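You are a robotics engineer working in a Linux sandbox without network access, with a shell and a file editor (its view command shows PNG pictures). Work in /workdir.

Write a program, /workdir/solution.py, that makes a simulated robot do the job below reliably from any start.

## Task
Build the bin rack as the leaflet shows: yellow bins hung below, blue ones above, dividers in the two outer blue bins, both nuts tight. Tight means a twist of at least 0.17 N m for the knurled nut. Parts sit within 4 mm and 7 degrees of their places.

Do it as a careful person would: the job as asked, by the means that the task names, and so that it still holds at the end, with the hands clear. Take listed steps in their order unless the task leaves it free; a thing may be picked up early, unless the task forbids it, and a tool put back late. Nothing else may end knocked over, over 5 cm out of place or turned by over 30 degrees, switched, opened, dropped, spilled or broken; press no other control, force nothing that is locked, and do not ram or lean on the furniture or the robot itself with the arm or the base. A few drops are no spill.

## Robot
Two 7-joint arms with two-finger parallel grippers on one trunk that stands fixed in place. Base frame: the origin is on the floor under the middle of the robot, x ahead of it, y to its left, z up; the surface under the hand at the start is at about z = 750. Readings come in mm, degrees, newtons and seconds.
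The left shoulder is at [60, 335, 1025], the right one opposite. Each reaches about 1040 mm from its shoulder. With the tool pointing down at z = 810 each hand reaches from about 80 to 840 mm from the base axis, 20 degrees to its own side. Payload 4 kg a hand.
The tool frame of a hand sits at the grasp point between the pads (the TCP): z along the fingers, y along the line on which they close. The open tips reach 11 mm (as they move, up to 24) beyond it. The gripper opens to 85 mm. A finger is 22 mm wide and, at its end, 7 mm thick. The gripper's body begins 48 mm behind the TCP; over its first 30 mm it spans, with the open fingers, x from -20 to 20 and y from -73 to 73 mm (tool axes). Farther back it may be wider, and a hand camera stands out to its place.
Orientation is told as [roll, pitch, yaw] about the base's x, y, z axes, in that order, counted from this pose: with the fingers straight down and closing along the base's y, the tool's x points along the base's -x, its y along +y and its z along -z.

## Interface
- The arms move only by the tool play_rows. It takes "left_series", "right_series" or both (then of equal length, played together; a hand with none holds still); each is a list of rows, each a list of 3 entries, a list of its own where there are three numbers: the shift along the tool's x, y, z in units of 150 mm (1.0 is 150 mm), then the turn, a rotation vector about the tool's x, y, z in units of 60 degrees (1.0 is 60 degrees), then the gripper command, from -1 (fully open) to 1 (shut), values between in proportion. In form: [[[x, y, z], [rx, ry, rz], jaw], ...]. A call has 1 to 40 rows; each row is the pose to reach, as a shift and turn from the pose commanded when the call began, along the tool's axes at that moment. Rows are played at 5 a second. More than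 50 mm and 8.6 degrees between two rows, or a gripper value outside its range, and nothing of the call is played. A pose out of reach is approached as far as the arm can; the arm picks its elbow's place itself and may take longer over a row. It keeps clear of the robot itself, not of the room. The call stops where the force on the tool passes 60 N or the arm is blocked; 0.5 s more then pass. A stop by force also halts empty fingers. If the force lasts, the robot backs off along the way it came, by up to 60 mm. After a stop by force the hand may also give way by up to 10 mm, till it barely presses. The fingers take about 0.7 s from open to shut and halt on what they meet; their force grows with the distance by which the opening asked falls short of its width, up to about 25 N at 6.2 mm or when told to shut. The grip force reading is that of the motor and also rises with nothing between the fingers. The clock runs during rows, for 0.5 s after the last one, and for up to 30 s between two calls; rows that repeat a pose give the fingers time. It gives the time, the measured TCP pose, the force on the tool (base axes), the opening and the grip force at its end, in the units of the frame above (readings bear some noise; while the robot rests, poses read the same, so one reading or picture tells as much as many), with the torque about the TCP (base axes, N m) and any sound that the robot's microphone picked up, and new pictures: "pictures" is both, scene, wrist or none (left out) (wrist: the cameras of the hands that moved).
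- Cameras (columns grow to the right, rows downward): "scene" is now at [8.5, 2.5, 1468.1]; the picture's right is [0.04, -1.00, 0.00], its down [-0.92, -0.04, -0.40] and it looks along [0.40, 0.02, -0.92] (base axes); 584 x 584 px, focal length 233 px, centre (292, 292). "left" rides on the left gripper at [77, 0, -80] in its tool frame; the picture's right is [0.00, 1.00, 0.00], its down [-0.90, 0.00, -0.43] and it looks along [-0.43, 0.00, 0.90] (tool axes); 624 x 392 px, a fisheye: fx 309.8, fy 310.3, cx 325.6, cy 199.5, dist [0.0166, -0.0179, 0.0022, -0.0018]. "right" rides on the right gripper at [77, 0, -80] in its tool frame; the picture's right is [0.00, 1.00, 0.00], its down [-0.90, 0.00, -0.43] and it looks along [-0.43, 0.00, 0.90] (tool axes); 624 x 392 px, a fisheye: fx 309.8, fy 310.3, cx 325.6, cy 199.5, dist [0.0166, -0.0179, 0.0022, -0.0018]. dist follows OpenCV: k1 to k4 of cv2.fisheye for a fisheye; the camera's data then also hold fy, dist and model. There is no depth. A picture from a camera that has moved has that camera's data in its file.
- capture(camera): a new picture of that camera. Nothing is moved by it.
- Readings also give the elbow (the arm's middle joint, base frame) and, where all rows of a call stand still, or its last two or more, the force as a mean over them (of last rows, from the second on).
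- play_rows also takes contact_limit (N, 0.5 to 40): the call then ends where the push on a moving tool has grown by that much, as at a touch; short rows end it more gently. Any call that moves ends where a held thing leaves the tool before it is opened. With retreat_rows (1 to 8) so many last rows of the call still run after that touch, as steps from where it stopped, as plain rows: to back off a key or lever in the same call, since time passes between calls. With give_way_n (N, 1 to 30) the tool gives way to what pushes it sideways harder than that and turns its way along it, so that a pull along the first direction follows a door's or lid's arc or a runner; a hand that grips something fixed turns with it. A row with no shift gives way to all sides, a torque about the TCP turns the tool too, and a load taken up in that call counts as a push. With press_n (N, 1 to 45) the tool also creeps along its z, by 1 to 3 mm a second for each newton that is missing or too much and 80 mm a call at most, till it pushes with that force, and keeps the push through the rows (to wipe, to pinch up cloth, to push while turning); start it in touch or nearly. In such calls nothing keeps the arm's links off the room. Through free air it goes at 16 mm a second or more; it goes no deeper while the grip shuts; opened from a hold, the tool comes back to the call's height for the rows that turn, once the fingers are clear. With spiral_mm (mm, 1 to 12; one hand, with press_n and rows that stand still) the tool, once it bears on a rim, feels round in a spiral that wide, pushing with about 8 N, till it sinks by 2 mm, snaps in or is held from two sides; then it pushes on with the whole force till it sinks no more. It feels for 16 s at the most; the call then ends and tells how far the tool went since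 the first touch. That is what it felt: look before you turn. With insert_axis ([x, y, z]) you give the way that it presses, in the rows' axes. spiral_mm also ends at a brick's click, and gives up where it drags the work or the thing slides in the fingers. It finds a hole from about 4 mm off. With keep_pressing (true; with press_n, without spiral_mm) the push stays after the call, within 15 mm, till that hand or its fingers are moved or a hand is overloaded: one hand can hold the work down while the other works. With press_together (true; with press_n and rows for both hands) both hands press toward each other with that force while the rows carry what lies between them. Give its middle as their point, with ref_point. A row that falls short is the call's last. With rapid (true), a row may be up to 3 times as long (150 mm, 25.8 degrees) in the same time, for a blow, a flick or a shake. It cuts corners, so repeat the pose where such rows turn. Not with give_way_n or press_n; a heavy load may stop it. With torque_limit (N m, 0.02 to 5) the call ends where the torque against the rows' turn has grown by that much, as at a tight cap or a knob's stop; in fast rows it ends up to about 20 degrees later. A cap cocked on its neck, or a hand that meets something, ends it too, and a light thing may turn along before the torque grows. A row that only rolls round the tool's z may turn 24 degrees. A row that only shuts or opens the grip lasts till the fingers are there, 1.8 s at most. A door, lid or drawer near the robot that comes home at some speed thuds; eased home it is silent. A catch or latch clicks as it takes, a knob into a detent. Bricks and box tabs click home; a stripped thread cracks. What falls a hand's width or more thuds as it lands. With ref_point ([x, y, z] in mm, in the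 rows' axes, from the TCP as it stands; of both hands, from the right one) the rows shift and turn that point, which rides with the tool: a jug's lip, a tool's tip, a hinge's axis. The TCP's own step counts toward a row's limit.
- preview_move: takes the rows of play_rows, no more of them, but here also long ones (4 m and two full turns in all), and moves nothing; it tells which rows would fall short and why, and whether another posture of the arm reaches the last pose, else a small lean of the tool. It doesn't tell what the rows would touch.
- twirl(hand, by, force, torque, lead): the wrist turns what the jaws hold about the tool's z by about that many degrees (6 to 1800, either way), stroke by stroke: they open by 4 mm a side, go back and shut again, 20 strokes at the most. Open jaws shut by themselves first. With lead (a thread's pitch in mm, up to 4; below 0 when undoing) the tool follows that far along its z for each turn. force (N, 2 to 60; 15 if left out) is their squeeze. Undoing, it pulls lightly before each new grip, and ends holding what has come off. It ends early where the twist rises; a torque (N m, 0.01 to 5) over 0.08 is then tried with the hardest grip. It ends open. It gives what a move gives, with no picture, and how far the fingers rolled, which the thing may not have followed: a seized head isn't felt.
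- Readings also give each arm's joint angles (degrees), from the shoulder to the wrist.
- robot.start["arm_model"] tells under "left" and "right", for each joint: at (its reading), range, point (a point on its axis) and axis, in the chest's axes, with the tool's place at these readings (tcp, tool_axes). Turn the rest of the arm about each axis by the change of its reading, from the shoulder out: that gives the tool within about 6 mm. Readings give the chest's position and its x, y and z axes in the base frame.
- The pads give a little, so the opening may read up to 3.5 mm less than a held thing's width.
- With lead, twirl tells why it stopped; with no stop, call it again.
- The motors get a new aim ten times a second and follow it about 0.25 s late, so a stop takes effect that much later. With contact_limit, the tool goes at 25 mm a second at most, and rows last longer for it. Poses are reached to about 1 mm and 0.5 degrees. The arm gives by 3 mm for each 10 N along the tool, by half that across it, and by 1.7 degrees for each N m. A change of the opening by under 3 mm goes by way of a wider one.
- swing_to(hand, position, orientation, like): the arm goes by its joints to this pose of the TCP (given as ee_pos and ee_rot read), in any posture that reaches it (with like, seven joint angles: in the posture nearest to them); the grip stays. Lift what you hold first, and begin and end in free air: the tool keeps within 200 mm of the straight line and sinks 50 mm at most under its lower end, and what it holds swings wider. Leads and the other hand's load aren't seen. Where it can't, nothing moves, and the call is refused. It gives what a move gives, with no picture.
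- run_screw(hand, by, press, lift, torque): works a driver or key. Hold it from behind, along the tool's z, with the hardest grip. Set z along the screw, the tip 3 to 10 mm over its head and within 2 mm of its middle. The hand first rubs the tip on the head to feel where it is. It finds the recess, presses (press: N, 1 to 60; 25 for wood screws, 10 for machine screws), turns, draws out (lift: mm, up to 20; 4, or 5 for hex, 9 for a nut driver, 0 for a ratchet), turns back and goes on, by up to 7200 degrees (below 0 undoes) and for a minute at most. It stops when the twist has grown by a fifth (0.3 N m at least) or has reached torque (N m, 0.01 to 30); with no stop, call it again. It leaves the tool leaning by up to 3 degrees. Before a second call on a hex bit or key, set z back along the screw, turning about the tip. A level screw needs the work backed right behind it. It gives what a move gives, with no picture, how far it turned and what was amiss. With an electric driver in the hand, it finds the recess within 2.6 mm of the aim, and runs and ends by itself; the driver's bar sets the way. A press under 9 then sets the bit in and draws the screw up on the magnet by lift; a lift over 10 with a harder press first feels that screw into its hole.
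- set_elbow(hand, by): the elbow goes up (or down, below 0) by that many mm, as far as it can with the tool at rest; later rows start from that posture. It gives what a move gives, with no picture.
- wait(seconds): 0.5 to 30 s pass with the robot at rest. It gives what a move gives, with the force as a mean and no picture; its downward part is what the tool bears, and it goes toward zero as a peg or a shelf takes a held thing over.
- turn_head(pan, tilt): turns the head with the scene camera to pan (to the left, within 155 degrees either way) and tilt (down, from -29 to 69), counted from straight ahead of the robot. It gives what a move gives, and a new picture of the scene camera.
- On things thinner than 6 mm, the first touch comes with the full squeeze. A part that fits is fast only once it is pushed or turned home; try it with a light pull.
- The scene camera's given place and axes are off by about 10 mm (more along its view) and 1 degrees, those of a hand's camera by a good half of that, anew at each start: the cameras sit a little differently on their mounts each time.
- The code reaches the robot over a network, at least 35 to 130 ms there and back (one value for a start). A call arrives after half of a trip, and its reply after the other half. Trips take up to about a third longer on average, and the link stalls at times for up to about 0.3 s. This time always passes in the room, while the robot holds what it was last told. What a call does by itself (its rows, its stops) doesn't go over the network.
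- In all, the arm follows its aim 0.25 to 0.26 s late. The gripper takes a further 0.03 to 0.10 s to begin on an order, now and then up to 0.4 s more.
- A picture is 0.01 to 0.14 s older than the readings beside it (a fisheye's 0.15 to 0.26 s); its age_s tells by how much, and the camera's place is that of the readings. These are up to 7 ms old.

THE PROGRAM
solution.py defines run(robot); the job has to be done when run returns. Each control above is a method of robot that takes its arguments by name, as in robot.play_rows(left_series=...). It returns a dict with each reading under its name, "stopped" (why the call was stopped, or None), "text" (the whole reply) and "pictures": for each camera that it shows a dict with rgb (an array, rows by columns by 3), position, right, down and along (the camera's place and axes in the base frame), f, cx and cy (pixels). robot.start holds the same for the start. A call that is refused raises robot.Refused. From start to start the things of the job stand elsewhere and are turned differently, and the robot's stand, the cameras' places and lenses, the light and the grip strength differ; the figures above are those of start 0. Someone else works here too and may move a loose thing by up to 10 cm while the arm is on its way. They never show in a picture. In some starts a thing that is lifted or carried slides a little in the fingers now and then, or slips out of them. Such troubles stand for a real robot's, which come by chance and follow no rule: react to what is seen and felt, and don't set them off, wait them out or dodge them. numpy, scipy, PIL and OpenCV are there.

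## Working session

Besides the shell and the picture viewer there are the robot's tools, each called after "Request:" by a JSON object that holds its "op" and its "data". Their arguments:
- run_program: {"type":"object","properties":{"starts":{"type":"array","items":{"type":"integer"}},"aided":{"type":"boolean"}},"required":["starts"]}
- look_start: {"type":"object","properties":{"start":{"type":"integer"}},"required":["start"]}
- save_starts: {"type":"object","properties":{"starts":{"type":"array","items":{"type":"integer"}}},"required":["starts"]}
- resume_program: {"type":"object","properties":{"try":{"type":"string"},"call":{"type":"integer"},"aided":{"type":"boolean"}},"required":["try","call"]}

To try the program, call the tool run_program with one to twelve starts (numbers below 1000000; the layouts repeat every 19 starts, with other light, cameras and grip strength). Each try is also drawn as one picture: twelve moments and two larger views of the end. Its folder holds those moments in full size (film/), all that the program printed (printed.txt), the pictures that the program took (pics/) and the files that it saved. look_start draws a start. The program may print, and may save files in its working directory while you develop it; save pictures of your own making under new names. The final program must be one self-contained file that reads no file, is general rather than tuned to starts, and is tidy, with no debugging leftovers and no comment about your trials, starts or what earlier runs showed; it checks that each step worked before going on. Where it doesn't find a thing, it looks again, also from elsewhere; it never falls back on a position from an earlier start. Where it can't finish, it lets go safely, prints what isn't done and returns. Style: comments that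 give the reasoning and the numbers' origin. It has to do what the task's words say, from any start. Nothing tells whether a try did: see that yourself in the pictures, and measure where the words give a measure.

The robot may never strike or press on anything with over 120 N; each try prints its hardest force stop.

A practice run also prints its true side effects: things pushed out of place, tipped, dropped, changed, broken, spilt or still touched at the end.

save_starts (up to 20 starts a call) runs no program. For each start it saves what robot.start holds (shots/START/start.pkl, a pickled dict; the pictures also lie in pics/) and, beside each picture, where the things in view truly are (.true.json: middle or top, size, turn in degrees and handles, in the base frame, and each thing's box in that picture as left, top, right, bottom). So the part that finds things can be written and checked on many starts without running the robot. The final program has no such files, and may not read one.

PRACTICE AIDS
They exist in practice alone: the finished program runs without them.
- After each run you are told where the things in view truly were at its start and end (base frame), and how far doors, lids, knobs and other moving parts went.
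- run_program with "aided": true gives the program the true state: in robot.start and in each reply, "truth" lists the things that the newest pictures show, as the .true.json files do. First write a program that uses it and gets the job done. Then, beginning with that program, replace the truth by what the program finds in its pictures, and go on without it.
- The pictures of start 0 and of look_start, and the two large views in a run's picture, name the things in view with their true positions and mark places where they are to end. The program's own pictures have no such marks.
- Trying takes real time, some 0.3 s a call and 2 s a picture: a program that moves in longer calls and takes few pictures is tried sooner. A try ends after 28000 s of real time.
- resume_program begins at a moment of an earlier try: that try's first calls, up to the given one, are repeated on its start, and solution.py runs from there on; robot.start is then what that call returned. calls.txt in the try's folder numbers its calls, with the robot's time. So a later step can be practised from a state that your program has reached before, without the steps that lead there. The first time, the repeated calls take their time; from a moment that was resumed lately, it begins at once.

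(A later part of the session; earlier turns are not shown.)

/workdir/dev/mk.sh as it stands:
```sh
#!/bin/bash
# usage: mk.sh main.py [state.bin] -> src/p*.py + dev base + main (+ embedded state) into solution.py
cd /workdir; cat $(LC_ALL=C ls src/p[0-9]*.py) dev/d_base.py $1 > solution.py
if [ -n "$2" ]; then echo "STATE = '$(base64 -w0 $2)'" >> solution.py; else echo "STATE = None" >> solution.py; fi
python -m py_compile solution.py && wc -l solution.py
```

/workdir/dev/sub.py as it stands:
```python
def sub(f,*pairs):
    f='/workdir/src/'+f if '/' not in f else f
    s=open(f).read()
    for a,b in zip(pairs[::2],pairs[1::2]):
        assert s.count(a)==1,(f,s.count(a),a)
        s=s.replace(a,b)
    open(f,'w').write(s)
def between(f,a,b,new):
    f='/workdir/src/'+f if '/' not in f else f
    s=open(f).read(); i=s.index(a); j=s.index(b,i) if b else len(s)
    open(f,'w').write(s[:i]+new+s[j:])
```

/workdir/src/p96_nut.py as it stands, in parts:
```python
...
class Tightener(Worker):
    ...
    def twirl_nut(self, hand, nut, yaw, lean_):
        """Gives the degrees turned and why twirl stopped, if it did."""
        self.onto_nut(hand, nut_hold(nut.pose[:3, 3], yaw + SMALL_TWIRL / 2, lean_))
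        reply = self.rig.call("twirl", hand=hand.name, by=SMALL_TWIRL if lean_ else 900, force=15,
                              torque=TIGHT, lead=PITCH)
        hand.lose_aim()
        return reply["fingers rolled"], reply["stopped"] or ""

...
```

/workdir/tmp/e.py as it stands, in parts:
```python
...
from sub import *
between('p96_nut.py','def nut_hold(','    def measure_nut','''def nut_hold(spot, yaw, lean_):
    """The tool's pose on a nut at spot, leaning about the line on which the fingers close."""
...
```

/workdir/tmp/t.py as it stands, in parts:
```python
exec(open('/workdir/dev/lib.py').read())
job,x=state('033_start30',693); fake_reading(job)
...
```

```bash
cd /workdir; python - <<'EOF'
import sys; sys.path.insert(0,'/workdir/dev')
from sub import *
sub('p96_nut.py','reply["stopped"] or ""','reply["text"] if reply["stopped"] else ""')
EOF
dev/mk.sh dev/m9.py runs/033_start30/state0693.bin
```

```text
2669 solution.py
```

Request:
{"op": "resume_program", "data": {"try": "033_start30", "call": 693}}

```text
start 30: the program crashed; ended at 4492 s after 2056 calls; force stops 0; side effects: none; picture: runs/036_start30/film.png
truly, at the start (base frame, mm): rack foot middle [632.0, -54.0, 830.0], turned 14.0 degrees; bin rail middle [658.0, -345.0, 779.0], turned 0.0 degrees; small bin middle [524.0, 284.0, 778.0], turned 110.0 degrees; small bin middle [646.0, 193.0, 778.0], turned -88.0 degrees; small bin middle [650.0, 117.0, 778.0], turned -88.0 degrees; small bin middle [758.0, 198.0, 778.0], turned -88.0 degrees; spacer sleeve middle [554.0, -391.0, 776.0], turned 1.0 degrees; bin divider middle [745.0, 121.0, 782.0], turned -88.0 degrees; bin rail middle [738.0, -426.0, 779.0], turned -3.0 degrees; small bin middle [534.0, 189.0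, 778.0], turned -88.0 degrees; small bin middle [538.0, 113.0, 778.0], turned -88.0 degrees; small bin middle [667.0, 288.0, 778.0], turned -176.0 degrees; small bin middle [755.0, 274.0, 778.0], turned -88.0 degrees; spacer sleeve middle [707.0, -477.0, 768.0], turned -173.0 degrees; bin divider middle [790.0, 123.0, 782.0], turned -88.0 degrees; header sign middle [642.0, -557.0, 776.0], turned 16.0 degrees
truly, at the end (base frame, mm): rack foot middle [633.0, -54.0, 830.0], turned 14.0 degrees; bin rail middle [624.0, -15.0, 791.0], turned 14.0 degrees; small bin middle [600.0, -58.0, 788.0], turned 14.0 degrees; small bin middle [664.0, -42.0, 788.0], turned 14.0 degrees; small bin middle [534.0, -74.0, 788.0], turned 14.0 degrees; small bin middle [732.0, -26.0, 788.0], turned 14.0 degrees; spacer sleeve middle [770.0, 21.0, 824.0], turned 58.0 degrees; bin divider middle [733.0, -28.0, 868.0], turned 14.0 degrees; bin rail middle [624.0, -15.0, 863.0], turned 14.0 degrees; small bin middle [601.0, -58.0, 860.0], turned 14.0 degrees; small bin middle [667.0, -41.0, 860.0], turned 14.0 degrees; small bin middle [535.0, -74.0, 860.0], turned 14.0 degrees; small bin middle [733.0, -25.0, 860.0], turned 14.0 degrees; spacer sleeve middle [478.0, -51.0, 824.0], turned -82.0 degrees; bin divider middle [535.0, -76.0, 868.0], turned -166.0 degrees; header sign middle [625.0, -15.0, 904.0], turned 14.0 degrees
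Traceback (most recent call last):
  File "solution.py", line 2655, in run
    job.tighten(far); job.tighten(near); return
    ~~~~~~~~~~~^^^^^
  File "solution.py", line 2315, in tighten
    raise Setback(f"the nut is not tight, {left:.0f} mm over its seat", nut)
<run_path>.Setback: the nut is not tight, 3 mm over its seat
```

Request:
{"op": "run_program", "data": {"starts": [20,21,22,24,26,31,34,35,36,56,48,42], "aided": true}}

```text
start 20: the program ran to its end; ended at 1958 s after 791 calls; force stops 0; side effects: none; picture: runs/037_start20/film.png
truly, at the start (base frame, mm): rack foot middle [492.0, -76.0, 830.0], turned -13.0 degrees; bin rail middle [511.0, -379.0, 779.0], turned -2.0 degrees; small bin middle [412.0, 259.0, 778.0], turned -91.0 degrees; small bin middle [523.0, 181.0, 778.0], turned -91.0 degrees; small bin middle [522.0, 105.0, 778.0], turned -91.0 degrees; small bin middle [635.0, 180.0, 778.0], turned -91.0 degrees; spacer sleeve middle [521.0, -333.0, 776.0], turned 166.0 degrees; bin divider middle [617.0, 104.0, 782.0], turned -91.0 degrees; bin rail middle [514.0, -586.0, 771.0], turned -7.0 degrees; small bin middle [411.0, 183.0, 778.0], turned -91.0 degrees; small bin middle [410.0, 107.0, 778.0], turned -91.0 degrees; small bin middle [524.0, 257.0, 778.0], turned -91.0 degrees; small bin middle [613.0, 265.0, 778.0], turned -177.0 degrees; spacer sleeve middle [511.0, -208.0, 768.0], turned 77.0 degrees; bin divider middle [662.0, 103.0, 782.0], turned -91.0 degrees; header sign middle [508.0, -475.0, 784.0], turned -2.0 degrees
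truly, at the end (base frame, mm): rack foot middle [492.0, -76.0, 830.0], turned -13.0 degrees; bin rail middle [501.0, -37.0, 863.0], turned -13.0 degrees; small bin middle [461.0, -64.0, 788.0], turned -13.0 degrees; small bin middle [525.0, -80.0, 788.0], turned -13.0 degrees; small bin middle [593.0, -95.0, 788.0], turned -13.0 degrees; small bin middle [395.0, -49.0, 788.0], turned -13.0 degrees; spacer sleeve middle [647.0, -71.0, 824.0], turned -119.0 degrees; bin divider middle [723.0, -91.0, 751.0], turned -73.0 degrees; bin rail middle [501.0, -37.0, 791.0], turned -13.0 degrees; small bin middle [527.0, -80.0, 859.0], turned -13.0 degrees; small bin middle [460.0, -65.0, 859.0], turned -13.0 degrees; small bin middle [593.0, -95.0, 859.0], turned -13.0 degrees; small bin middle [393.0, -49.0, 859.0], turned -13.0 degrees; spacer sleeve middle [355.0, -3.0, 824.0], turned -55.0 degrees; bin divider middle [392.0, -52.0, 867.0], turned 167.0 degrees; header sign middle [508.0, -475.0, 784.0], turned -2.0 degrees
Setback: the yellow bin slipped out of the fingers.
Setback: the blue bin slipped out of the fingers.
Setback: the divider slipped out of the fingers.
Setback: no hand can bring the divider to its place.
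Setback: no hand can bring the divider to its place.
Setback: no hand can bring the divider to its place.
Setback: no hand can bring the divider to its place.
Setback: no hand can bring the divider to its place.
Setback: no hand can bring the divider to its place.
Setback: no hand can bring the divider to its place.
Setback: no hand can bring the divider to its place.
Not done: placing a divider; placing a sign; placing a nut; placing a nut; tightening a nut; tightening a nut.

start 21: the program ran to its end; ended at 2237 s after 780 calls; force stops 0; side effects: none; picture: runs/037_start21/film.png
truly, at the start (base frame, mm): rack foot middle [656.0, -16.0, 830.0], turned 91.0 degrees; bin rail middle [608.0, -295.0, 779.0], turned 0.0 degrees; small bin middle [454.0, 399.0, 778.0], turned -126.0 degrees; small bin middle [602.0, 283.0, 778.0], turned -91.0 degrees; small bin middle [601.0, 207.0, 778.0], turned -91.0 degrees; small bin middle [714.0, 281.0, 778.0], turned -91.0 degrees; spacer sleeve middle [465.0, -149.0, 768.0], turned 11.0 degrees; bin divider middle [696.0, 205.0, 782.0], turned -91.0 degrees; bin rail middle [608.0, -343.0, 779.0], turned 0.0 degrees; small bin middle [490.0, 284.0, 778.0], turned -91.0 degrees; small bin middle [503.0, 213.0, 778.0], turned 84.0 degrees; small bin middle [604.0, 359.0, 778.0], turned -91.0 degrees; small bin middle [716.0, 357.0, 778.0], turned -91.0 degrees; spacer sleeve middle [602.0, -438.0, 768.0], turned -112.0 degrees; bin divider middle [741.0, 205.0, 782.0], turned -91.0 degrees; header sign middle [676.0, -397.0, 784.0], turned 180.0 degrees
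truly, at the end (base frame, mm): rack foot middle [656.0, -16.0, 830.0], turned 91.0 degrees; bin rail middle [616.0, -19.0, 791.0], turned 91.0 degrees; small bin middle [649.0, 83.0, 788.0], turned 91.0 degrees; small bin middle [654.0, -119.0, 788.0], turned 91.0 degrees; small bin middle [651.0, 15.0, 788.0], turned 91.0 degrees; small bin middle [653.0, -53.0, 788.0], turned 91.0 degrees; spacer sleeve middle [620.0, -168.0, 824.0], turned 54.0 degrees; bin divider middle [694.0, 206.0, 782.0], turned -91.0 degrees; bin rail middle [616.0, -19.0, 863.0], turned -89.0 degrees; small bin middle [651.0, 15.0, 860.0], turned 91.0 degrees; small bin middle [655.0, -119.0, 860.0], turned 91.0 degrees; small bin middle [635.0, 174.0, 791.0], turned 50.0 degrees; small bin middle [665.0, 85.0, 818.0], turned 92.0 degrees; spacer sleeve middle [612.0, 132.0, 824.0], turned -116.0 degrees; bin divider middle [741.0, 205.0, 782.0], turned -91.0 degrees; header sign middle [676.0, -397.0, 784.0], turned 180.0 degrees
Setback: the yellow bin is not where it was.
Setback: the sleeve slipped out of the fingers.
Setback: the sleeve slipped out of the fingers.
Setback: the rail slipped out of the fingers.
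Setback: the blue bin slipped out of the fingers.
Setback: the blue bin slipped out of the fingers.
Setback: no blue bin is in sight.
Setback: no blue bin is in sight.
Setback: no blue bin is in sight.
Setback: no blue bin is in sight.
Setback: no blue bin is in sight.
Setback: no blue bin is in sight.
Setback: no blue bin is in sight.
Setback: no blue bin is in sight.
Not done: placing a blue bin; placing a blue bin; placing a divider; placing a divider; placing a sign; placing a nut; placing a nut; tightening a nut; tightening a nut.

start 22: the program ran to its end; ended at 1398 s after 429 calls; force stops 0; side effects: rack yellow1 on the floor; picture: runs/037_start22/film.png
truly, at the start (base frame, mm): rack foot middle [567.0, -25.0, 830.0], turned -127.0 degrees; bin rail middle [608.0, -295.0, 779.0], turned 0.0 degrees; small bin middle [475.0, 416.0, 776.0], turned 41.0 degrees; small bin middle [618.0, 284.0, 778.0], turned -92.0 degrees; small bin middle [615.0, 208.0, 778.0], turned -92.0 degrees; small bin middle [730.0, 280.0, 778.0], turned -92.0 degrees; spacer sleeve middle [762.0, -119.0, 768.0], turned 18.0 degrees; bin divider middle [710.0, 205.0, 782.0], turned -92.0 degrees; bin rail middle [608.0, -343.0, 779.0], turned 0.0 degrees; small bin middle [506.0, 287.0, 778.0], turned -92.0 degrees; small bin middle [503.0, 211.0, 778.0], turned -92.0 degrees; small bin middle [620.0, 360.0, 778.0], turned -92.0 degrees; small bin middle [732.0, 356.0, 778.0], turned -92.0 degrees; spacer sleeve middle [500.0, -223.0, 776.0], turned 50.0 degrees; bin divider middle [755.0, 203.0, 782.0], turned -92.0 degrees; header sign middle [608.0, -391.0, 784.0], turned 0.0 degrees
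truly, at the end (base frame, mm): rack foot middle [569.0, -24.0, 830.0], turned -127.0 degrees; bin rail middle [601.0, -46.0, 791.0], turned 53.0 degrees; small bin middle [552.0, -53.0, 787.0], turned -127.0 degrees; small bin middle [322.0, 851.0, 27.0], turned 70.0 degrees; small bin middle [594.0, 3.0, 787.0], turned -127.0 degrees; small bin middle [511.0, -107.0, 787.0], turned -127.0 degrees; spacer sleeve middle [762.0, -119.0, 768.0], turned 18.0 degrees; bin divider middle [710.0, 205.0, 782.0], turned -92.0 degrees; bin rail middle [608.0, -343.0, 779.0], turned 0.0 degrees; small bin middle [506.0, 287.0, 778.0], turned -92.0 degrees; small bin middle [503.0, 211.0, 778.0], turned -92.0 degrees; small bin middle [620.0, 360.0, 778.0], turned -92.0 degrees; small bin middle [732.0, 356.0, 778.0], turned -92.0 degrees; spacer sleeve middle [500.0, -223.0, 776.0], turned 50.0 degrees; bin divider middle [755.0, 203.0, 782.0], turned -92.0 degrees; header sign middle [608.0, -391.0, 784.0], turned 0.0 degrees
Setback: the yellow bin slipped out of the fingers.
Setback: no yellow bin is in sight.
Setback: no yellow bin is in sight.
Setback: no yellow bin is in sight.
Setback: no yellow bin is in sight.
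Setback: no yellow bin is in sight.
Setback: no yellow bin is in sight.
Setback: no yellow bin is in sight.
Setback: no yellow bin is in sight.
Setback: no yellow bin is in sight.
Not done: placing a yellow bin; placing a sleeve; placing a sleeve; placing a rail; placing a blue bin; placing a blue bin; placing a blue bin; placing a blue bin; placing a divider; placing a divider; placing a sign; placing a nut; placing a nut; tightening a nut; tightening a nut.

start 24: the program ran to its end; ended at 4038 s after 1843 calls; force stops 0; side effects: none; picture: runs/037_start24/film.png
truly, at the start (base frame, mm): rack foot middle [489.0, 79.0, 830.0], turned 178.0 degrees; bin rail middle [580.0, -389.0, 771.0], turned -177.0 degrees; small bin middle [346.0, 470.0, 776.0], turned 82.0 degrees; small bin middle [508.0, 340.0, 778.0], turned -90.0 degrees; small bin middle [508.0, 264.0, 778.0], turned -90.0 degrees; small bin middle [620.0, 340.0, 778.0], turned -90.0 degrees; spacer sleeve middle [377.0, -169.0, 776.0], turned 158.0 degrees; bin divider middle [603.0, 264.0, 782.0], turned -90.0 degrees; bin rail middle [508.0, -293.0, 779.0], turned 0.0 degrees; small bin middle [396.0, 340.0, 778.0], turned -90.0 degrees; small bin middle [396.0, 264.0, 778.0], turned -90.0 degrees; small bin middle [508.0, 416.0, 778.0], turned -90.0 degrees; small bin middle [620.0, 416.0, 778.0], turned -90.0 degrees; spacer sleeve middle [443.0, -258.0, 776.0], turned 39.0 degrees; bin divider middle [648.0, 264.0, 782.0], turned -90.0 degrees; header sign middle [508.0, -341.0, 784.0], turned 0.0 degrees
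truly, at the end (base frame, mm): rack foot middle [489.0, 79.0, 830.0], turned 178.0 degrees; bin rail middle [488.0, 39.0, 863.0], turned -2.0 degrees; small bin middle [592.0, 71.0, 788.0], turned 178.0 degrees; small bin middle [457.0, 76.0, 788.0], turned 178.0 degrees; small bin middle [389.0, 79.0, 788.0], turned 178.0 degrees; small bin middle [524.0, 74.0, 788.0], turned 178.0 degrees; spacer sleeve middle [638.0, 33.0, 824.0], turned 128.0 degrees; bin divider middle [593.0, 74.0, 867.0], turned -2.0 degrees; bin rail middle [488.0, 39.0, 791.0], turned 178.0 degrees; small bin middle [525.0, 74.0, 859.0], turned 178.0 degrees; small bin middle [593.0, 71.0, 859.0], turned 178.0 degrees; small bin middle [457.0, 76.0, 859.0], turned 178.0 degrees; small bin middle [389.0, 79.0, 859.0], turned 178.0 degrees; bin divider middle [505.0, 195.0, 751.0], turned -130.0 degrees; header sign middle [508.0, -341.0, 784.0], turned 0.0 degrees; knurled nut middle [599.0, -93.0, 760.0], turned 84.0 degrees
Setback: the rail slipped out of the fingers.
Setback: the sleeve slipped out of the fingers.
Setback: no sleeve is in sight.
Setback: no sleeve is in sight.
Setback: the blue bin slipped out of the fingers.
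Setback: the blue bin does not go in.
Setback: the blue bin does not go in.
Setback: the blue bin does not go in.
Setback: the blue bin does not go in.
Setback: the blue bin does not go in.
Setback: the blue bin does not go in.
Setback: no hand can bring the blue bin to its place.
Setback: the blue bin does not go in.
Setback: the blue bin does not go in.
Setback: the blue bin does not go in.
Setback: the blue bin does not go in.
Setback: no blue bin is in sight.
Setback: the divider slipped out of the fingers.
Setback: no hand can bring the divider to its place.
Setback: no hand can bring the divider to its place.
Setback: no hand can bring the divider to its place.
Setback: no hand can bring the divider to its place.
Setback: no hand can bring the divider to its place.
Setback: no hand can bring the divider to its place.
Setback: no hand can bring the divider to its place.
Setback: no hand can bring the divider to its place.
Setback: no hand can bring the divider to its place.
Not done: placing a divider; placing a sign; placing a nut; placing a nut; tightening a nut; tightening a nut.

start 26: the program ran to its end; ended at 1158 s after 454 calls; force stops 0; side effects: none; picture: runs/037_start26/film.png
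truly, at the start (base frame, mm): rack foot middle [555.0, -17.0, 830.0], turned -172.0 degrees; bin rail middle [558.0, -295.0, 779.0], turned 0.0 degrees; small bin middle [442.0, 405.0, 778.0], turned -12.0 degrees; small bin middle [553.0, 300.0, 778.0], turned -86.0 degrees; small bin middle [584.0, 150.0, 774.0], turned 14.0 degrees; small bin middle [665.0, 307.0, 778.0], turned -86.0 degrees; spacer sleeve middle [415.0, -246.0, 776.0], turned -145.0 degrees; bin divider middle [653.0, 230.0, 782.0], turned -86.0 degrees; bin rail middle [578.0, -497.0, 771.0], turned 9.0 degrees; small bin middle [441.0, 293.0, 778.0], turned -86.0 degrees; small bin middle [456.0, 202.0, 778.0], turned -31.0 degrees; small bin middle [548.0, 376.0, 778.0], turned -86.0 degrees; small bin middle [660.0, 383.0, 778.0], turned -86.0 degrees; spacer sleeve middle [528.0, -179.0, 768.0], turned -102.0 degrees; bin divider middle [698.0, 233.0, 782.0], turned -86.0 degrees; header sign middle [558.0, -391.0, 784.0], turned 0.0 degrees
truly, at the end (base frame, mm): rack foot middle [555.0, -17.0, 830.0], turned -172.0 degrees; bin rail middle [558.0, -295.0, 779.0], turned 0.0 degrees; small bin middle [655.0, -8.0, 787.0], turned -172.0 degrees; small bin middle [522.0, -26.0, 787.0], turned -172.0 degrees; small bin middle [455.0, -35.0, 787.0], turned -172.0 degrees; small bin middle [589.0, -17.0, 787.0], turned -172.0 degrees; spacer sleeve middle [412.0, -77.0, 824.0], turned -29.0 degrees; bin divider middle [653.0, 230.0, 782.0], turned -86.0 degrees; bin rail middle [560.0, -57.0, 791.0], turned 8.0 degrees; small bin middle [441.0, 293.0, 778.0], turned -86.0 degrees; small bin middle [456.0, 202.0, 778.0], turned -31.0 degrees; small bin middle [548.0, 376.0, 778.0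], turned -86.0 degrees; small bin middle [660.0, 383.0, 778.0], turned -86.0 degrees; spacer sleeve middle [491.0, -193.0, 760.0], turned 59.0 degrees; bin divider middle [698.0, 233.0, 782.0], turned -86.0 degrees; header sign middle [558.0, -391.0, 784.0], turned 0.0 degrees
Setback: the yellow bin slipped out of the fingers.
Setback: the sleeve slipped out of the fingers.
Setback: no sleeve is in sight.
Setback: the fingers met something at the sleeve.
Setback: the fingers met something at the sleeve.
Setback: the fingers met something at the sleeve.
Setback: the fingers met something at the sleeve.
Setback: the fingers met something at the sleeve.
Setback: the fingers met something at the sleeve.
Setback: the fingers met something at the sleeve.
Setback: the fingers met something at the sleeve.
Not done: placing a sleeve; placing a rail; placing a blue bin; placing a blue bin; placing a blue bin; placing a blue bin; placing a divider; placing a divider; placing a sign; placing a nut; placing a nut; tightening a nut; tightening a nut.

start 31: the program did not end by itself; ended at 32 s after 10 calls; force stops 0; side effects: none; picture: runs/037_start31/film.png
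truly, at the start (base frame, mm): rack foot middle [592.0, 23.0, 830.0], turned 141.0 degrees; bin rail middle [605.0, -265.0, 779.0], turned -4.0 degrees; small bin middle [523.0, 434.0, 778.0], turned 178.0 degrees; small bin middle [621.0, 344.0, 778.0], turned -87.0 degrees; small bin middle [632.0, 246.0, 778.0], turned 60.0 degrees; small bin middle [733.0, 350.0, 778.0], turned -87.0 degrees; spacer sleeve middle [558.0, -192.0, 776.0], turned -171.0 degrees; bin divider middle [720.0, 273.0, 782.0], turned -87.0 degrees; bin rail middle [602.0, -312.0, 779.0], turned -4.0 degrees; small bin middle [509.0, 338.0, 778.0], turned -87.0 degrees; small bin middle [513.0, 262.0, 778.0], turned -87.0 degrees; small bin middle [617.0, 420.0, 778.0], turned -87.0 degrees; small bin middle [729.0, 426.0, 778.0], turned -87.0 degrees; spacer sleeve middle [596.0, -202.0, 776.0], turned 139.0 degrees; bin divider middle [765.0, 275.0, 782.0], turned -87.0 degrees; header sign middle [591.0, -445.0, 780.0], turned 31.0 degrees
truly, at the end (base frame, mm): rack foot middle [592.0, 23.0, 830.0], turned 141.0 degrees; bin rail middle [605.0, -265.0, 779.0], turned -4.0 degrees; small bin middle [523.0, 434.0, 778.0], turned 178.0 degrees; small bin middle [621.0, 344.0, 778.0], turned -87.0 degrees; small bin middle [632.0, 246.0, 778.0], turned 60.0 degrees; small bin middle [733.0, 350.0, 778.0], turned -87.0 degrees; spacer sleeve middle [558.0, -192.0, 776.0], turned -171.0 degrees; bin divider middle [720.0, 273.0, 782.0], turned -87.0 degrees; bin rail middle [602.0, -312.0, 779.0], turned -4.0 degrees; small bin middle [509.0, 338.0, 778.0], turned -87.0 degrees; small bin middle [513.0, 262.0, 778.0], turned -87.0 degrees; small bin middle [617.0, 420.0, 778.0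], turned -87.0 degrees; small bin middle [729.0, 426.0, 778.0], turned -87.0 degrees; spacer sleeve middle [596.0, -202.0, 776.0], turned 139.0 degrees; bin divider middle [765.0, 275.0, 782.0], turned -87.0 degrees; header sign middle [591.0, -445.0, 780.0], turned 31.0 degrees

start 34: the program ran to its end; ended at 1753 s after 732 calls; force stops 0; side effects: none; picture: runs/037_start34/film.png
truly, at the start (base frame, mm): rack foot middle [528.0, -76.0, 830.0], turned -93.0 degrees; bin rail middle [558.0, -345.0, 779.0], turned 0.0 degrees; small bin middle [415.0, 347.0, 778.0], turned 112.0 degrees; small bin middle [572.0, 235.0, 778.0], turned -92.0 degrees; small bin middle [569.0, 159.0, 778.0], turned -92.0 degrees; small bin middle [684.0, 231.0, 778.0], turned -92.0 degrees; spacer sleeve middle [618.0, -503.0, 768.0], turned -174.0 degrees; bin divider middle [664.0, 155.0, 782.0], turned -92.0 degrees; bin rail middle [558.0, -393.0, 779.0], turned 0.0 degrees; small bin middle [460.0, 240.0, 778.0], turned -92.0 degrees; small bin middle [457.0, 164.0, 778.0], turned -92.0 degrees; small bin middle [575.0, 311.0, 778.0], turned -92.0 degrees; small bin middle [687.0, 307.0, 778.0], turned -92.0 degrees; spacer sleeve middle [384.0, -8.0, 768.0], turned 168.0 degrees; bin divider middle [709.0, 154.0, 782.0], turned -92.0 degrees; header sign middle [558.0, -441.0, 784.0], turned 0.0 degrees
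truly, at the end (base frame, mm): rack foot middle [528.0, -76.0, 830.0], turned -93.0 degrees; bin rail middle [568.0, -78.0, 791.0], turned -93.0 degrees; small bin middle [527.0, -177.0, 788.0], turned -93.0 degrees; small bin middle [534.0, -43.0, 788.0], turned -93.0 degrees; small bin middle [531.0, -109.0, 788.0], turned -93.0 degrees; small bin middle [538.0, 25.0, 788.0], turned -93.0 degrees; spacer sleeve middle [560.0, -228.0, 824.0], turned 17.0 degrees; bin divider middle [634.0, 143.0, 767.0], turned -102.0 degrees; bin rail middle [568.0, -78.0, 863.0], turned -93.0 degrees; small bin middle [538.0, 25.0, 859.0], turned -93.0 degrees; small bin middle [527.0, -177.0, 859.0], turned -93.0 degrees; small bin middle [534.0, -43.0, 859.0], turned -93.0 degrees; small bin middle [530.0, -110.0, 859.0], turned -93.0 degrees; spacer sleeve middle [577.0, 71.0, 824.0], turned 155.0 degrees; bin divider middle [535.0, 25.0, 867.0], turned 87.0 degrees; header sign middle [558.0, -441.0, 784.0], turned 0.0 degrees
Setback: the rack is not where it was.
Setback: the yellow bin is not where it was.
Setback: the sleeve slipped out of the fingers.
Setback: the divider slipped out of the fingers.
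Setback: the divider is not where it was.
Setback: the grip on the divider reads 0.1 mm.
Setback: the grip on the divider reads 0.0 mm.
Setback: the divider is not where it was.
Setback: the grip on the divider reads 0.0 mm.
Setback: the grip on the divider reads 0.0 mm.
Setback: the grip on the divider reads 0.2 mm.
Setback: no hand can bring the divider to its place.
Not done: placing a divider; placing a sign; placing a nut; placing a nut; tightening a nut; tightening a nut.

start 35: the program ran to its end; ended at 2061 s after 757 calls; force stops 0; side effects: black marker was pushed out of place; picture: runs/037_start35/film.png
truly, at the start (base frame, mm): rack foot middle [532.0, -76.0, 830.0], turned -89.0 degrees; bin rail middle [511.0, -353.0, 779.0], turned 0.0 degrees; small bin middle [368.0, 406.0, 770.0], turned 40.0 degrees; small bin middle [523.0, 226.0, 778.0], turned -92.0 degrees; small bin middle [520.0, 150.0, 778.0], turned -92.0 degrees; small bin middle [635.0, 222.0, 778.0], turned -92.0 degrees; spacer sleeve middle [662.0, -315.0, 776.0], turned -144.0 degrees; bin divider middle [615.0, 147.0, 782.0], turned -92.0 degrees; bin rail middle [511.0, -401.0, 779.0], turned 0.0 degrees; small bin middle [411.0, 229.0, 778.0], turned -92.0 degrees; small bin middle [408.0, 153.0, 778.0], turned -92.0 degrees; small bin middle [525.0, 301.0, 778.0], turned -92.0 degrees; small bin middle [637.0, 298.0, 778.0], turned -92.0 degrees; spacer sleeve middle [433.0, -135.0, 768.0], turned 11.0 degrees; bin divider middle [660.0, 145.0, 782.0], turned -92.0 degrees; header sign middle [462.0, -511.0, 781.0], turned 150.0 degrees
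truly, at the end (base frame, mm): rack foot middle [532.0, -76.0, 830.0], turned -89.0 degrees; bin rail middle [511.0, -353.0, 779.0], turned 0.0 degrees; small bin middle [412.0, -14.0, 778.0], turned 93.0 degrees; small bin middle [536.0, -44.0, 787.0], turned -89.0 degrees; small bin middle [537.0, -110.0, 787.0], turned -89.0 degrees; small bin middle [538.0, -178.0, 787.0], turned -89.0 degrees; spacer sleeve middle [570.0, 75.0, 825.0], turned 142.0 degrees; bin divider middle [615.0, 147.0, 782.0], turned -92.0 degrees; bin rail middle [572.0, -77.0, 791.0], turned -89.0 degrees; small bin middle [411.0, 229.0, 778.0], turned -92.0 degrees; small bin middle [408.0, 153.0, 778.0], turned -92.0 degrees; small bin middle [525.0, 301.0, 778.0], turned -92.0 degrees; small bin middle [637.0, 298.0, 778.0], turned -92.0 degrees; spacer sleeve middle [392.0, -28.0, 775.0], turned 113.0 degrees; bin divider middle [660.0, 145.0, 782.0], turned -92.0 degrees; header sign middle [462.0, -511.0, 781.0], turned 150.0 degrees
Setback: the sleeve slipped out of the fingers.
Setback: the sleeve does not go in.
Setback: the sleeve does not go in.
Setback: the sleeve does not go in.
Setback: no hand can bring the sleeve to its place.
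Setback: the sleeve is not where it was.
Setback: no hand can bring the sleeve to its place.
Setback: no sleeve is in sight.
Setback: no sleeve is in sight.
Setback: no sleeve is in sight.
Setback: no sleeve is in sight.
Setback: the sleeve is not where it was.
Setback: no sleeve is in sight.
Not done: placing a sleeve; placing a rail; placing a blue bin; placing a blue bin; placing a blue bin; placing a blue bin; placing a divider; placing a divider; placing a sign; placing a nut; placing a nut; tightening a nut; tightening a nut.

start 36: the program ran to its end; ended at 2537 s after 991 calls; force stops 0; side effects: none; picture: runs/037_start36/film.png
truly, at the start (base frame, mm): rack foot middle [558.0, -11.0, 830.0], turned 3.0 degrees; bin rail middle [558.0, -345.0, 779.0], turned 0.0 degrees; small bin middle [437.0, 391.0, 775.0], turned 97.0 degrees; small bin middle [541.0, 259.0, 778.0], turned -89.0 degrees; small bin middle [542.0, 183.0, 778.0], turned -89.0 degrees; small bin middle [653.0, 260.0, 778.0], turned -89.0 degrees; spacer sleeve middle [502.0, -207.0, 768.0], turned 140.0 degrees; bin divider middle [637.0, 184.0, 782.0], turned -89.0 degrees; bin rail middle [558.0, -393.0, 779.0], turned 0.0 degrees; small bin middle [429.0, 258.0, 778.0], turned -89.0 degrees; small bin middle [430.0, 182.0, 778.0], turned -89.0 degrees; small bin middle [540.0, 335.0, 778.0], turned -89.0 degrees; small bin middle [652.0, 336.0, 778.0], turned -89.0 degrees; spacer sleeve middle [639.0, -230.0, 768.0], turned 56.0 degrees; bin divider middle [682.0, 185.0, 782.0], turned -89.0 degrees; header sign middle [558.0, -441.0, 784.0], turned 0.0 degrees
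truly, at the end (base frame, mm): rack foot middle [558.0, -11.0, 830.0], turned 3.0 degrees; bin rail middle [557.0, 29.0, 791.0], turned 3.0 degrees; small bin middle [457.0, -12.0, 788.0], turned 3.0 degrees; small bin middle [525.0, -9.0, 788.0], turned 3.0 degrees; small bin middle [592.0, -6.0, 788.0], turned 3.0 degrees; small bin middle [659.0, -3.0, 788.0], turned 3.0 degrees; spacer sleeve middle [407.0, 22.0, 824.0], turned 144.0 degrees; bin rail middle [558.0, 29.0, 863.0], turned 3.0 degrees; small bin middle [458.0, -11.0, 860.0], turned 3.0 degrees; small bin middle [594.0, -5.0, 860.0], turned 3.0 degrees; small bin middle [661.0, -2.0, 860.0], turned 3.0 degrees; small bin middle [526.0, -8.0, 860.0], turned 3.0 degrees; bin divider middle [661.0, -5.0, 868.0], turned -177.0 degrees; header sign middle [558.0, 29.0, 904.0], turned 3.0 degrees; knurled nut middle [406.0, 22.0, 906.0], turned 30.0 degrees; knurled nut middle [776.0, -35.0, 762.0], turned -76.0 degrees
Setback: the yellow bin slipped out of the fingers.
Setback: the blue bin slipped out of the fingers.
Setback: the blue bin slipped out of the fingers.
Setback: the divider slipped out of the fingers.
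Setback: the divider slipped out of the fingers.
Setback: no hand can bring the divider to its place.
Setback: the nut is not where it was.
Setback: the nut slipped out of the fingers.
Setback: no nut is in sight.
Setback: no hand can bring the nut to its place.
Setback: no hand can bring the nut to its place.
Setback: no hand can bring the nut to its place.
Setback: no hand can bring the nut to its place.
Setback: no hand can bring the nut to its place.
Setback: no hand can bring the nut to its place.
Not done: placing a nut; tightening a nut.

start 56: the program ran to its end; ended at 946 s after 426 calls; force stops 0; side effects: none; picture: runs/037_start56/film.png
truly, at the start (base frame, mm): rack foot middle [577.0, 71.0, 830.0], turned 0.0 degrees; bin rail middle [603.0, -304.0, 779.0], turned 6.0 degrees; small bin middle [426.0, 447.0, 770.0], turned -94.0 degrees; small bin middle [541.0, 281.0, 778.0], turned -90.0 degrees; small bin middle [542.0, 205.0, 778.0], turned -90.0 degrees; small bin middle [653.0, 282.0, 778.0], turned -90.0 degrees; spacer sleeve middle [415.0, -387.0, 776.0], turned 70.0 degrees; bin divider middle [637.0, 206.0, 782.0], turned -90.0 degrees; bin rail middle [544.0, -351.0, 779.0], turned 1.0 degrees; small bin middle [429.0, 280.0, 778.0], turned -90.0 degrees; small bin middle [430.0, 205.0, 778.0], turned -90.0 degrees; small bin middle [541.0, 357.0, 778.0], turned -90.0 degrees; small bin middle [653.0, 358.0, 778.0], turned -90.0 degrees; spacer sleeve middle [652.0, -118.0, 768.0], turned 143.0 degrees; bin divider middle [682.0, 206.0, 782.0], turned -90.0 degrees; header sign middle [606.0, -440.0, 760.0], turned -172.0 degrees
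truly, at the end (base frame, mm): rack foot middle [577.0, 71.0, 830.0], turned 0.0 degrees; bin rail middle [603.0, -304.0, 779.0], turned 6.0 degrees; small bin middle [476.0, 75.0, 787.0], turned 0.0 degrees; small bin middle [543.0, 75.0, 787.0], turned 0.0 degrees; small bin middle [611.0, 75.0, 787.0], turned 0.0 degrees; small bin middle [679.0, 75.0, 787.0], turned 0.0 degrees; spacer sleeve middle [726.0, 111.0, 824.0], turned -20.0 degrees; bin divider middle [637.0, 206.0, 782.0], turned -90.0 degrees; bin rail middle [577.0, 111.0, 791.0], turned -180.0 degrees; small bin middle [429.0, 280.0, 778.0], turned -90.0 degrees; small bin middle [430.0, 204.0, 778.0], turned -90.0 degrees; small bin middle [541.0, 357.0, 778.0], turned -90.0 degrees; small bin middle [653.0, 358.0, 778.0], turned -90.0 degrees; spacer sleeve middle [454.0, -31.0, 768.0], turned -165.0 degrees; bin divider middle [682.0, 206.0, 782.0], turned -90.0 degrees; header sign middle [606.0, -440.0, 760.0], turned -172.0 degrees
Setback: nothing bears the sleeve.
Setback: nothing bears the sleeve.
Setback: nothing bears the sleeve.
Setback: nothing bears the sleeve.
Setback: nothing bears the sleeve.
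Setback: nothing bears the sleeve.
Setback: nothing bears the sleeve.
Setback: nothing bears the sleeve.
Setback: nothing bears the sleeve.
Not done: placing a sleeve; placing a rail; placing a blue bin; placing a blue bin; placing a blue bin; placing a blue bin; placing a divider; placing a divider; placing a sign; placing a nut; placing a nut; tightening a nut; tightening a nut.

start 48: the program ran to its end; ended at 2394 s after 888 calls; force stops 0; side effects: none; picture: runs/037_start48/film.png
truly, at the start (base frame, mm): rack foot middle [659.0, 31.0, 830.0], turned -93.0 degrees; bin rail middle [607.0, -248.0, 779.0], turned 1.0 degrees; small bin middle [476.0, 433.0, 778.0], turned -5.0 degrees; small bin middle [598.0, 339.0, 778.0], turned -89.0 degrees; small bin middle [599.0, 263.0, 778.0], turned -89.0 degrees; small bin middle [710.0, 341.0, 778.0], turned -89.0 degrees; spacer sleeve middle [524.0, 61.0, 768.0], turned -101.0 degrees; bin divider middle [694.0, 265.0, 782.0], turned -89.0 degrees; bin rail middle [609.0, -296.0, 779.0], turned 1.0 degrees; small bin middle [486.0, 337.0, 778.0], turned -89.0 degrees; small bin middle [487.0, 261.0, 778.0], turned -89.0 degrees; small bin middle [596.0, 415.0, 778.0], turned -89.0 degrees; small bin middle [708.0, 417.0, 778.0], turned -89.0 degrees; spacer sleeve middle [761.0, -113.0, 768.0], turned 169.0 degrees; bin divider middle [739.0, 266.0, 782.0], turned -89.0 degrees; header sign middle [561.0, -405.0, 780.0], turned -156.0 degrees
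truly, at the end (base frame, mm): rack foot middle [659.0, 31.0, 830.0], turned -93.0 degrees; bin rail middle [699.0, 29.0, 791.0], turned -93.0 degrees; small bin middle [669.0, 132.0, 788.0], turned -93.0 degrees; small bin middle [661.0, -3.0, 788.0], turned -93.0 degrees; small bin middle [658.0, -71.0, 788.0], turned -93.0 degrees; small bin middle [665.0, 65.0, 788.0], turned -93.0 degrees; spacer sleeve middle [691.0, -121.0, 824.0], turned 36.0 degrees; bin divider middle [666.0, 131.0, 867.0], turned -93.0 degrees; bin rail middle [699.0, 28.0, 863.0], turned -93.0 degrees; small bin middle [665.0, 64.0, 859.0], turned -93.0 degrees; small bin middle [661.0, -5.0, 859.0], turned -93.0 degrees; small bin middle [657.0, -73.0, 859.0], turned -93.0 degrees; small bin middle [668.0, 130.0, 859.0], turned -93.0 degrees; bin divider middle [686.0, 122.0, 889.0], turned -89.0 degrees; header sign middle [561.0, -405.0, 780.0], turned -156.0 degrees; knurled nut middle [641.0, -196.0, 768.0], turned -89.0 degrees
Setback: the yellow bin slipped out of the fingers.
Setback: the yellow bin slipped out of the fingers.
Setback: the yellow bin slipped out of the fingers.
Setback: the sleeve slipped out of the fingers.
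Setback: the sleeve slipped out of the fingers.
Setback: the rail slipped out of the fingers.
Setback: the blue bin slipped out of the fingers.
Setback: the blue bin slipped out of the fingers.
Setback: the divider slipped out of the fingers.
Setback: the grip on the divider reads 0.0 mm.
Setback: no divider is in sight.
Setback: the grip on the divider reads 0.0 mm.
Setback: no divider is in sight.
Setback: the grip on the divider reads 0.0 mm.
Setback: the grip on the divider reads 0.1 mm.
Setback: the divider is not where it was.
Setback: the grip on the divider reads 0.0 mm.
Not done: placing a divider; placing a sign; placing a nut; placing a nut; tightening a nut; tightening a nut.

start 42: the program ran to its end; ended at 3044 s after 1129 calls; force stops 0; side effects: none; picture: runs/037_start42/film.png
truly, at the start (base frame, mm): rack foot middle [669.0, 32.0, 830.0], turned -94.0 degrees; bin rail middle [607.0, -294.0, 779.0], turned 0.0 degrees; small bin middle [483.0, 467.0, 776.0], turned 121.0 degrees; small bin middle [623.0, 341.0, 778.0], turned -89.0 degrees; small bin middle [623.0, 265.0, 778.0], turned -89.0 degrees; small bin middle [735.0, 342.0, 778.0], turned -89.0 degrees; spacer sleeve middle [494.0, -52.0, 768.0], turned -132.0 degrees; bin divider middle [718.0, 266.0, 782.0], turned -89.0 degrees; bin rail middle [606.0, -342.0, 779.0], turned 0.0 degrees; small bin middle [511.0, 340.0, 778.0], turned -89.0 degrees; small bin middle [511.0, 264.0, 778.0], turned -89.0 degrees; small bin middle [622.0, 417.0, 778.0], turned -89.0 degrees; small bin middle [734.0, 418.0, 778.0], turned -89.0 degrees; spacer sleeve middle [486.0, 24.0, 768.0], turned 90.0 degrees; bin divider middle [763.0, 266.0, 782.0], turned -89.0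 degrees; header sign middle [610.0, -447.0, 780.0], turned -25.0 degrees
truly, at the end (base frame, mm): rack foot middle [669.0, 32.0, 830.0], turned -94.0 degrees; bin rail middle [708.0, 29.0, 863.0], turned 86.0 degrees; small bin middle [671.0, -3.0, 788.0], turned -94.0 degrees; small bin middle [675.0, 64.0, 788.0], turned -94.0 degrees; small bin middle [666.0, -70.0, 788.0], turned -94.0 degrees; small bin middle [679.0, 132.0, 788.0], turned -94.0 degrees; spacer sleeve middle [699.0, -120.0, 824.0], turned -154.0 degrees; bin divider middle [676.0, 134.0, 867.0], turned -94.0 degrees; bin rail middle [709.0, 29.0, 791.0], turned -94.0 degrees; small bin middle [679.0, 134.0, 859.0], turned -94.0 degrees; small bin middle [670.0, -4.0, 859.0], turned -94.0 degrees; small bin middle [675.0, 64.0, 859.0], turned -94.0 degrees; small bin middle [666.0, -71.0, 859.0], turned -94.0 degrees; spacer sleeve middle [718.0, 179.0, 824.0], turned -20.0 degrees; header sign middle [610.0, -447.0, 780.0], turned -25.0 degrees; knurled nut middle [662.0, -237.0, 771.0], turned 47.0 degrees
Setback: the rail slipped out of the fingers.
Setback: the yellow bin slipped out of the fingers.
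Setback: the sleeve slipped out of the fingers.
Setback: no hand can bring the rail to its place.
Setback: no hand can bring the rail to its place.
Setback: no rail is in sight.
Setback: no hand can bring the rail to its place.
Setback: the grip on the rail reads 0.0 mm.
Setback: the rail slipped out of the fingers.
Setback: the blue bin slipped out of the fingers.
Setback: the divider slipped out of the fingers.
Setback: the divider slipped out of the fingers.
Setback: the divider slipped out of the fingers.
Setback: the divider is not where it was.
Setback: the divider slipped out of the fingers.
Setback: the divider is not where it was.
Setback: no hand can bring the divider to its place.
Setback: no hand can bring the divider to its place.
Setback: no hand can bring the divider to its place.
Setback: no hand can bring the divider to its place.
Setback: no hand can bring the divider to its place.
Setback: no hand can bring the divider to its place.
Setback: no hand can bring the divider to its place.
Setback: no hand can bring the divider to its place.
Setback: no hand can bring the divider to its place.
Not done: placing a divider; placing a sign; placing a nut; placing a nut; tightening a nut; tightening a nut.
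```

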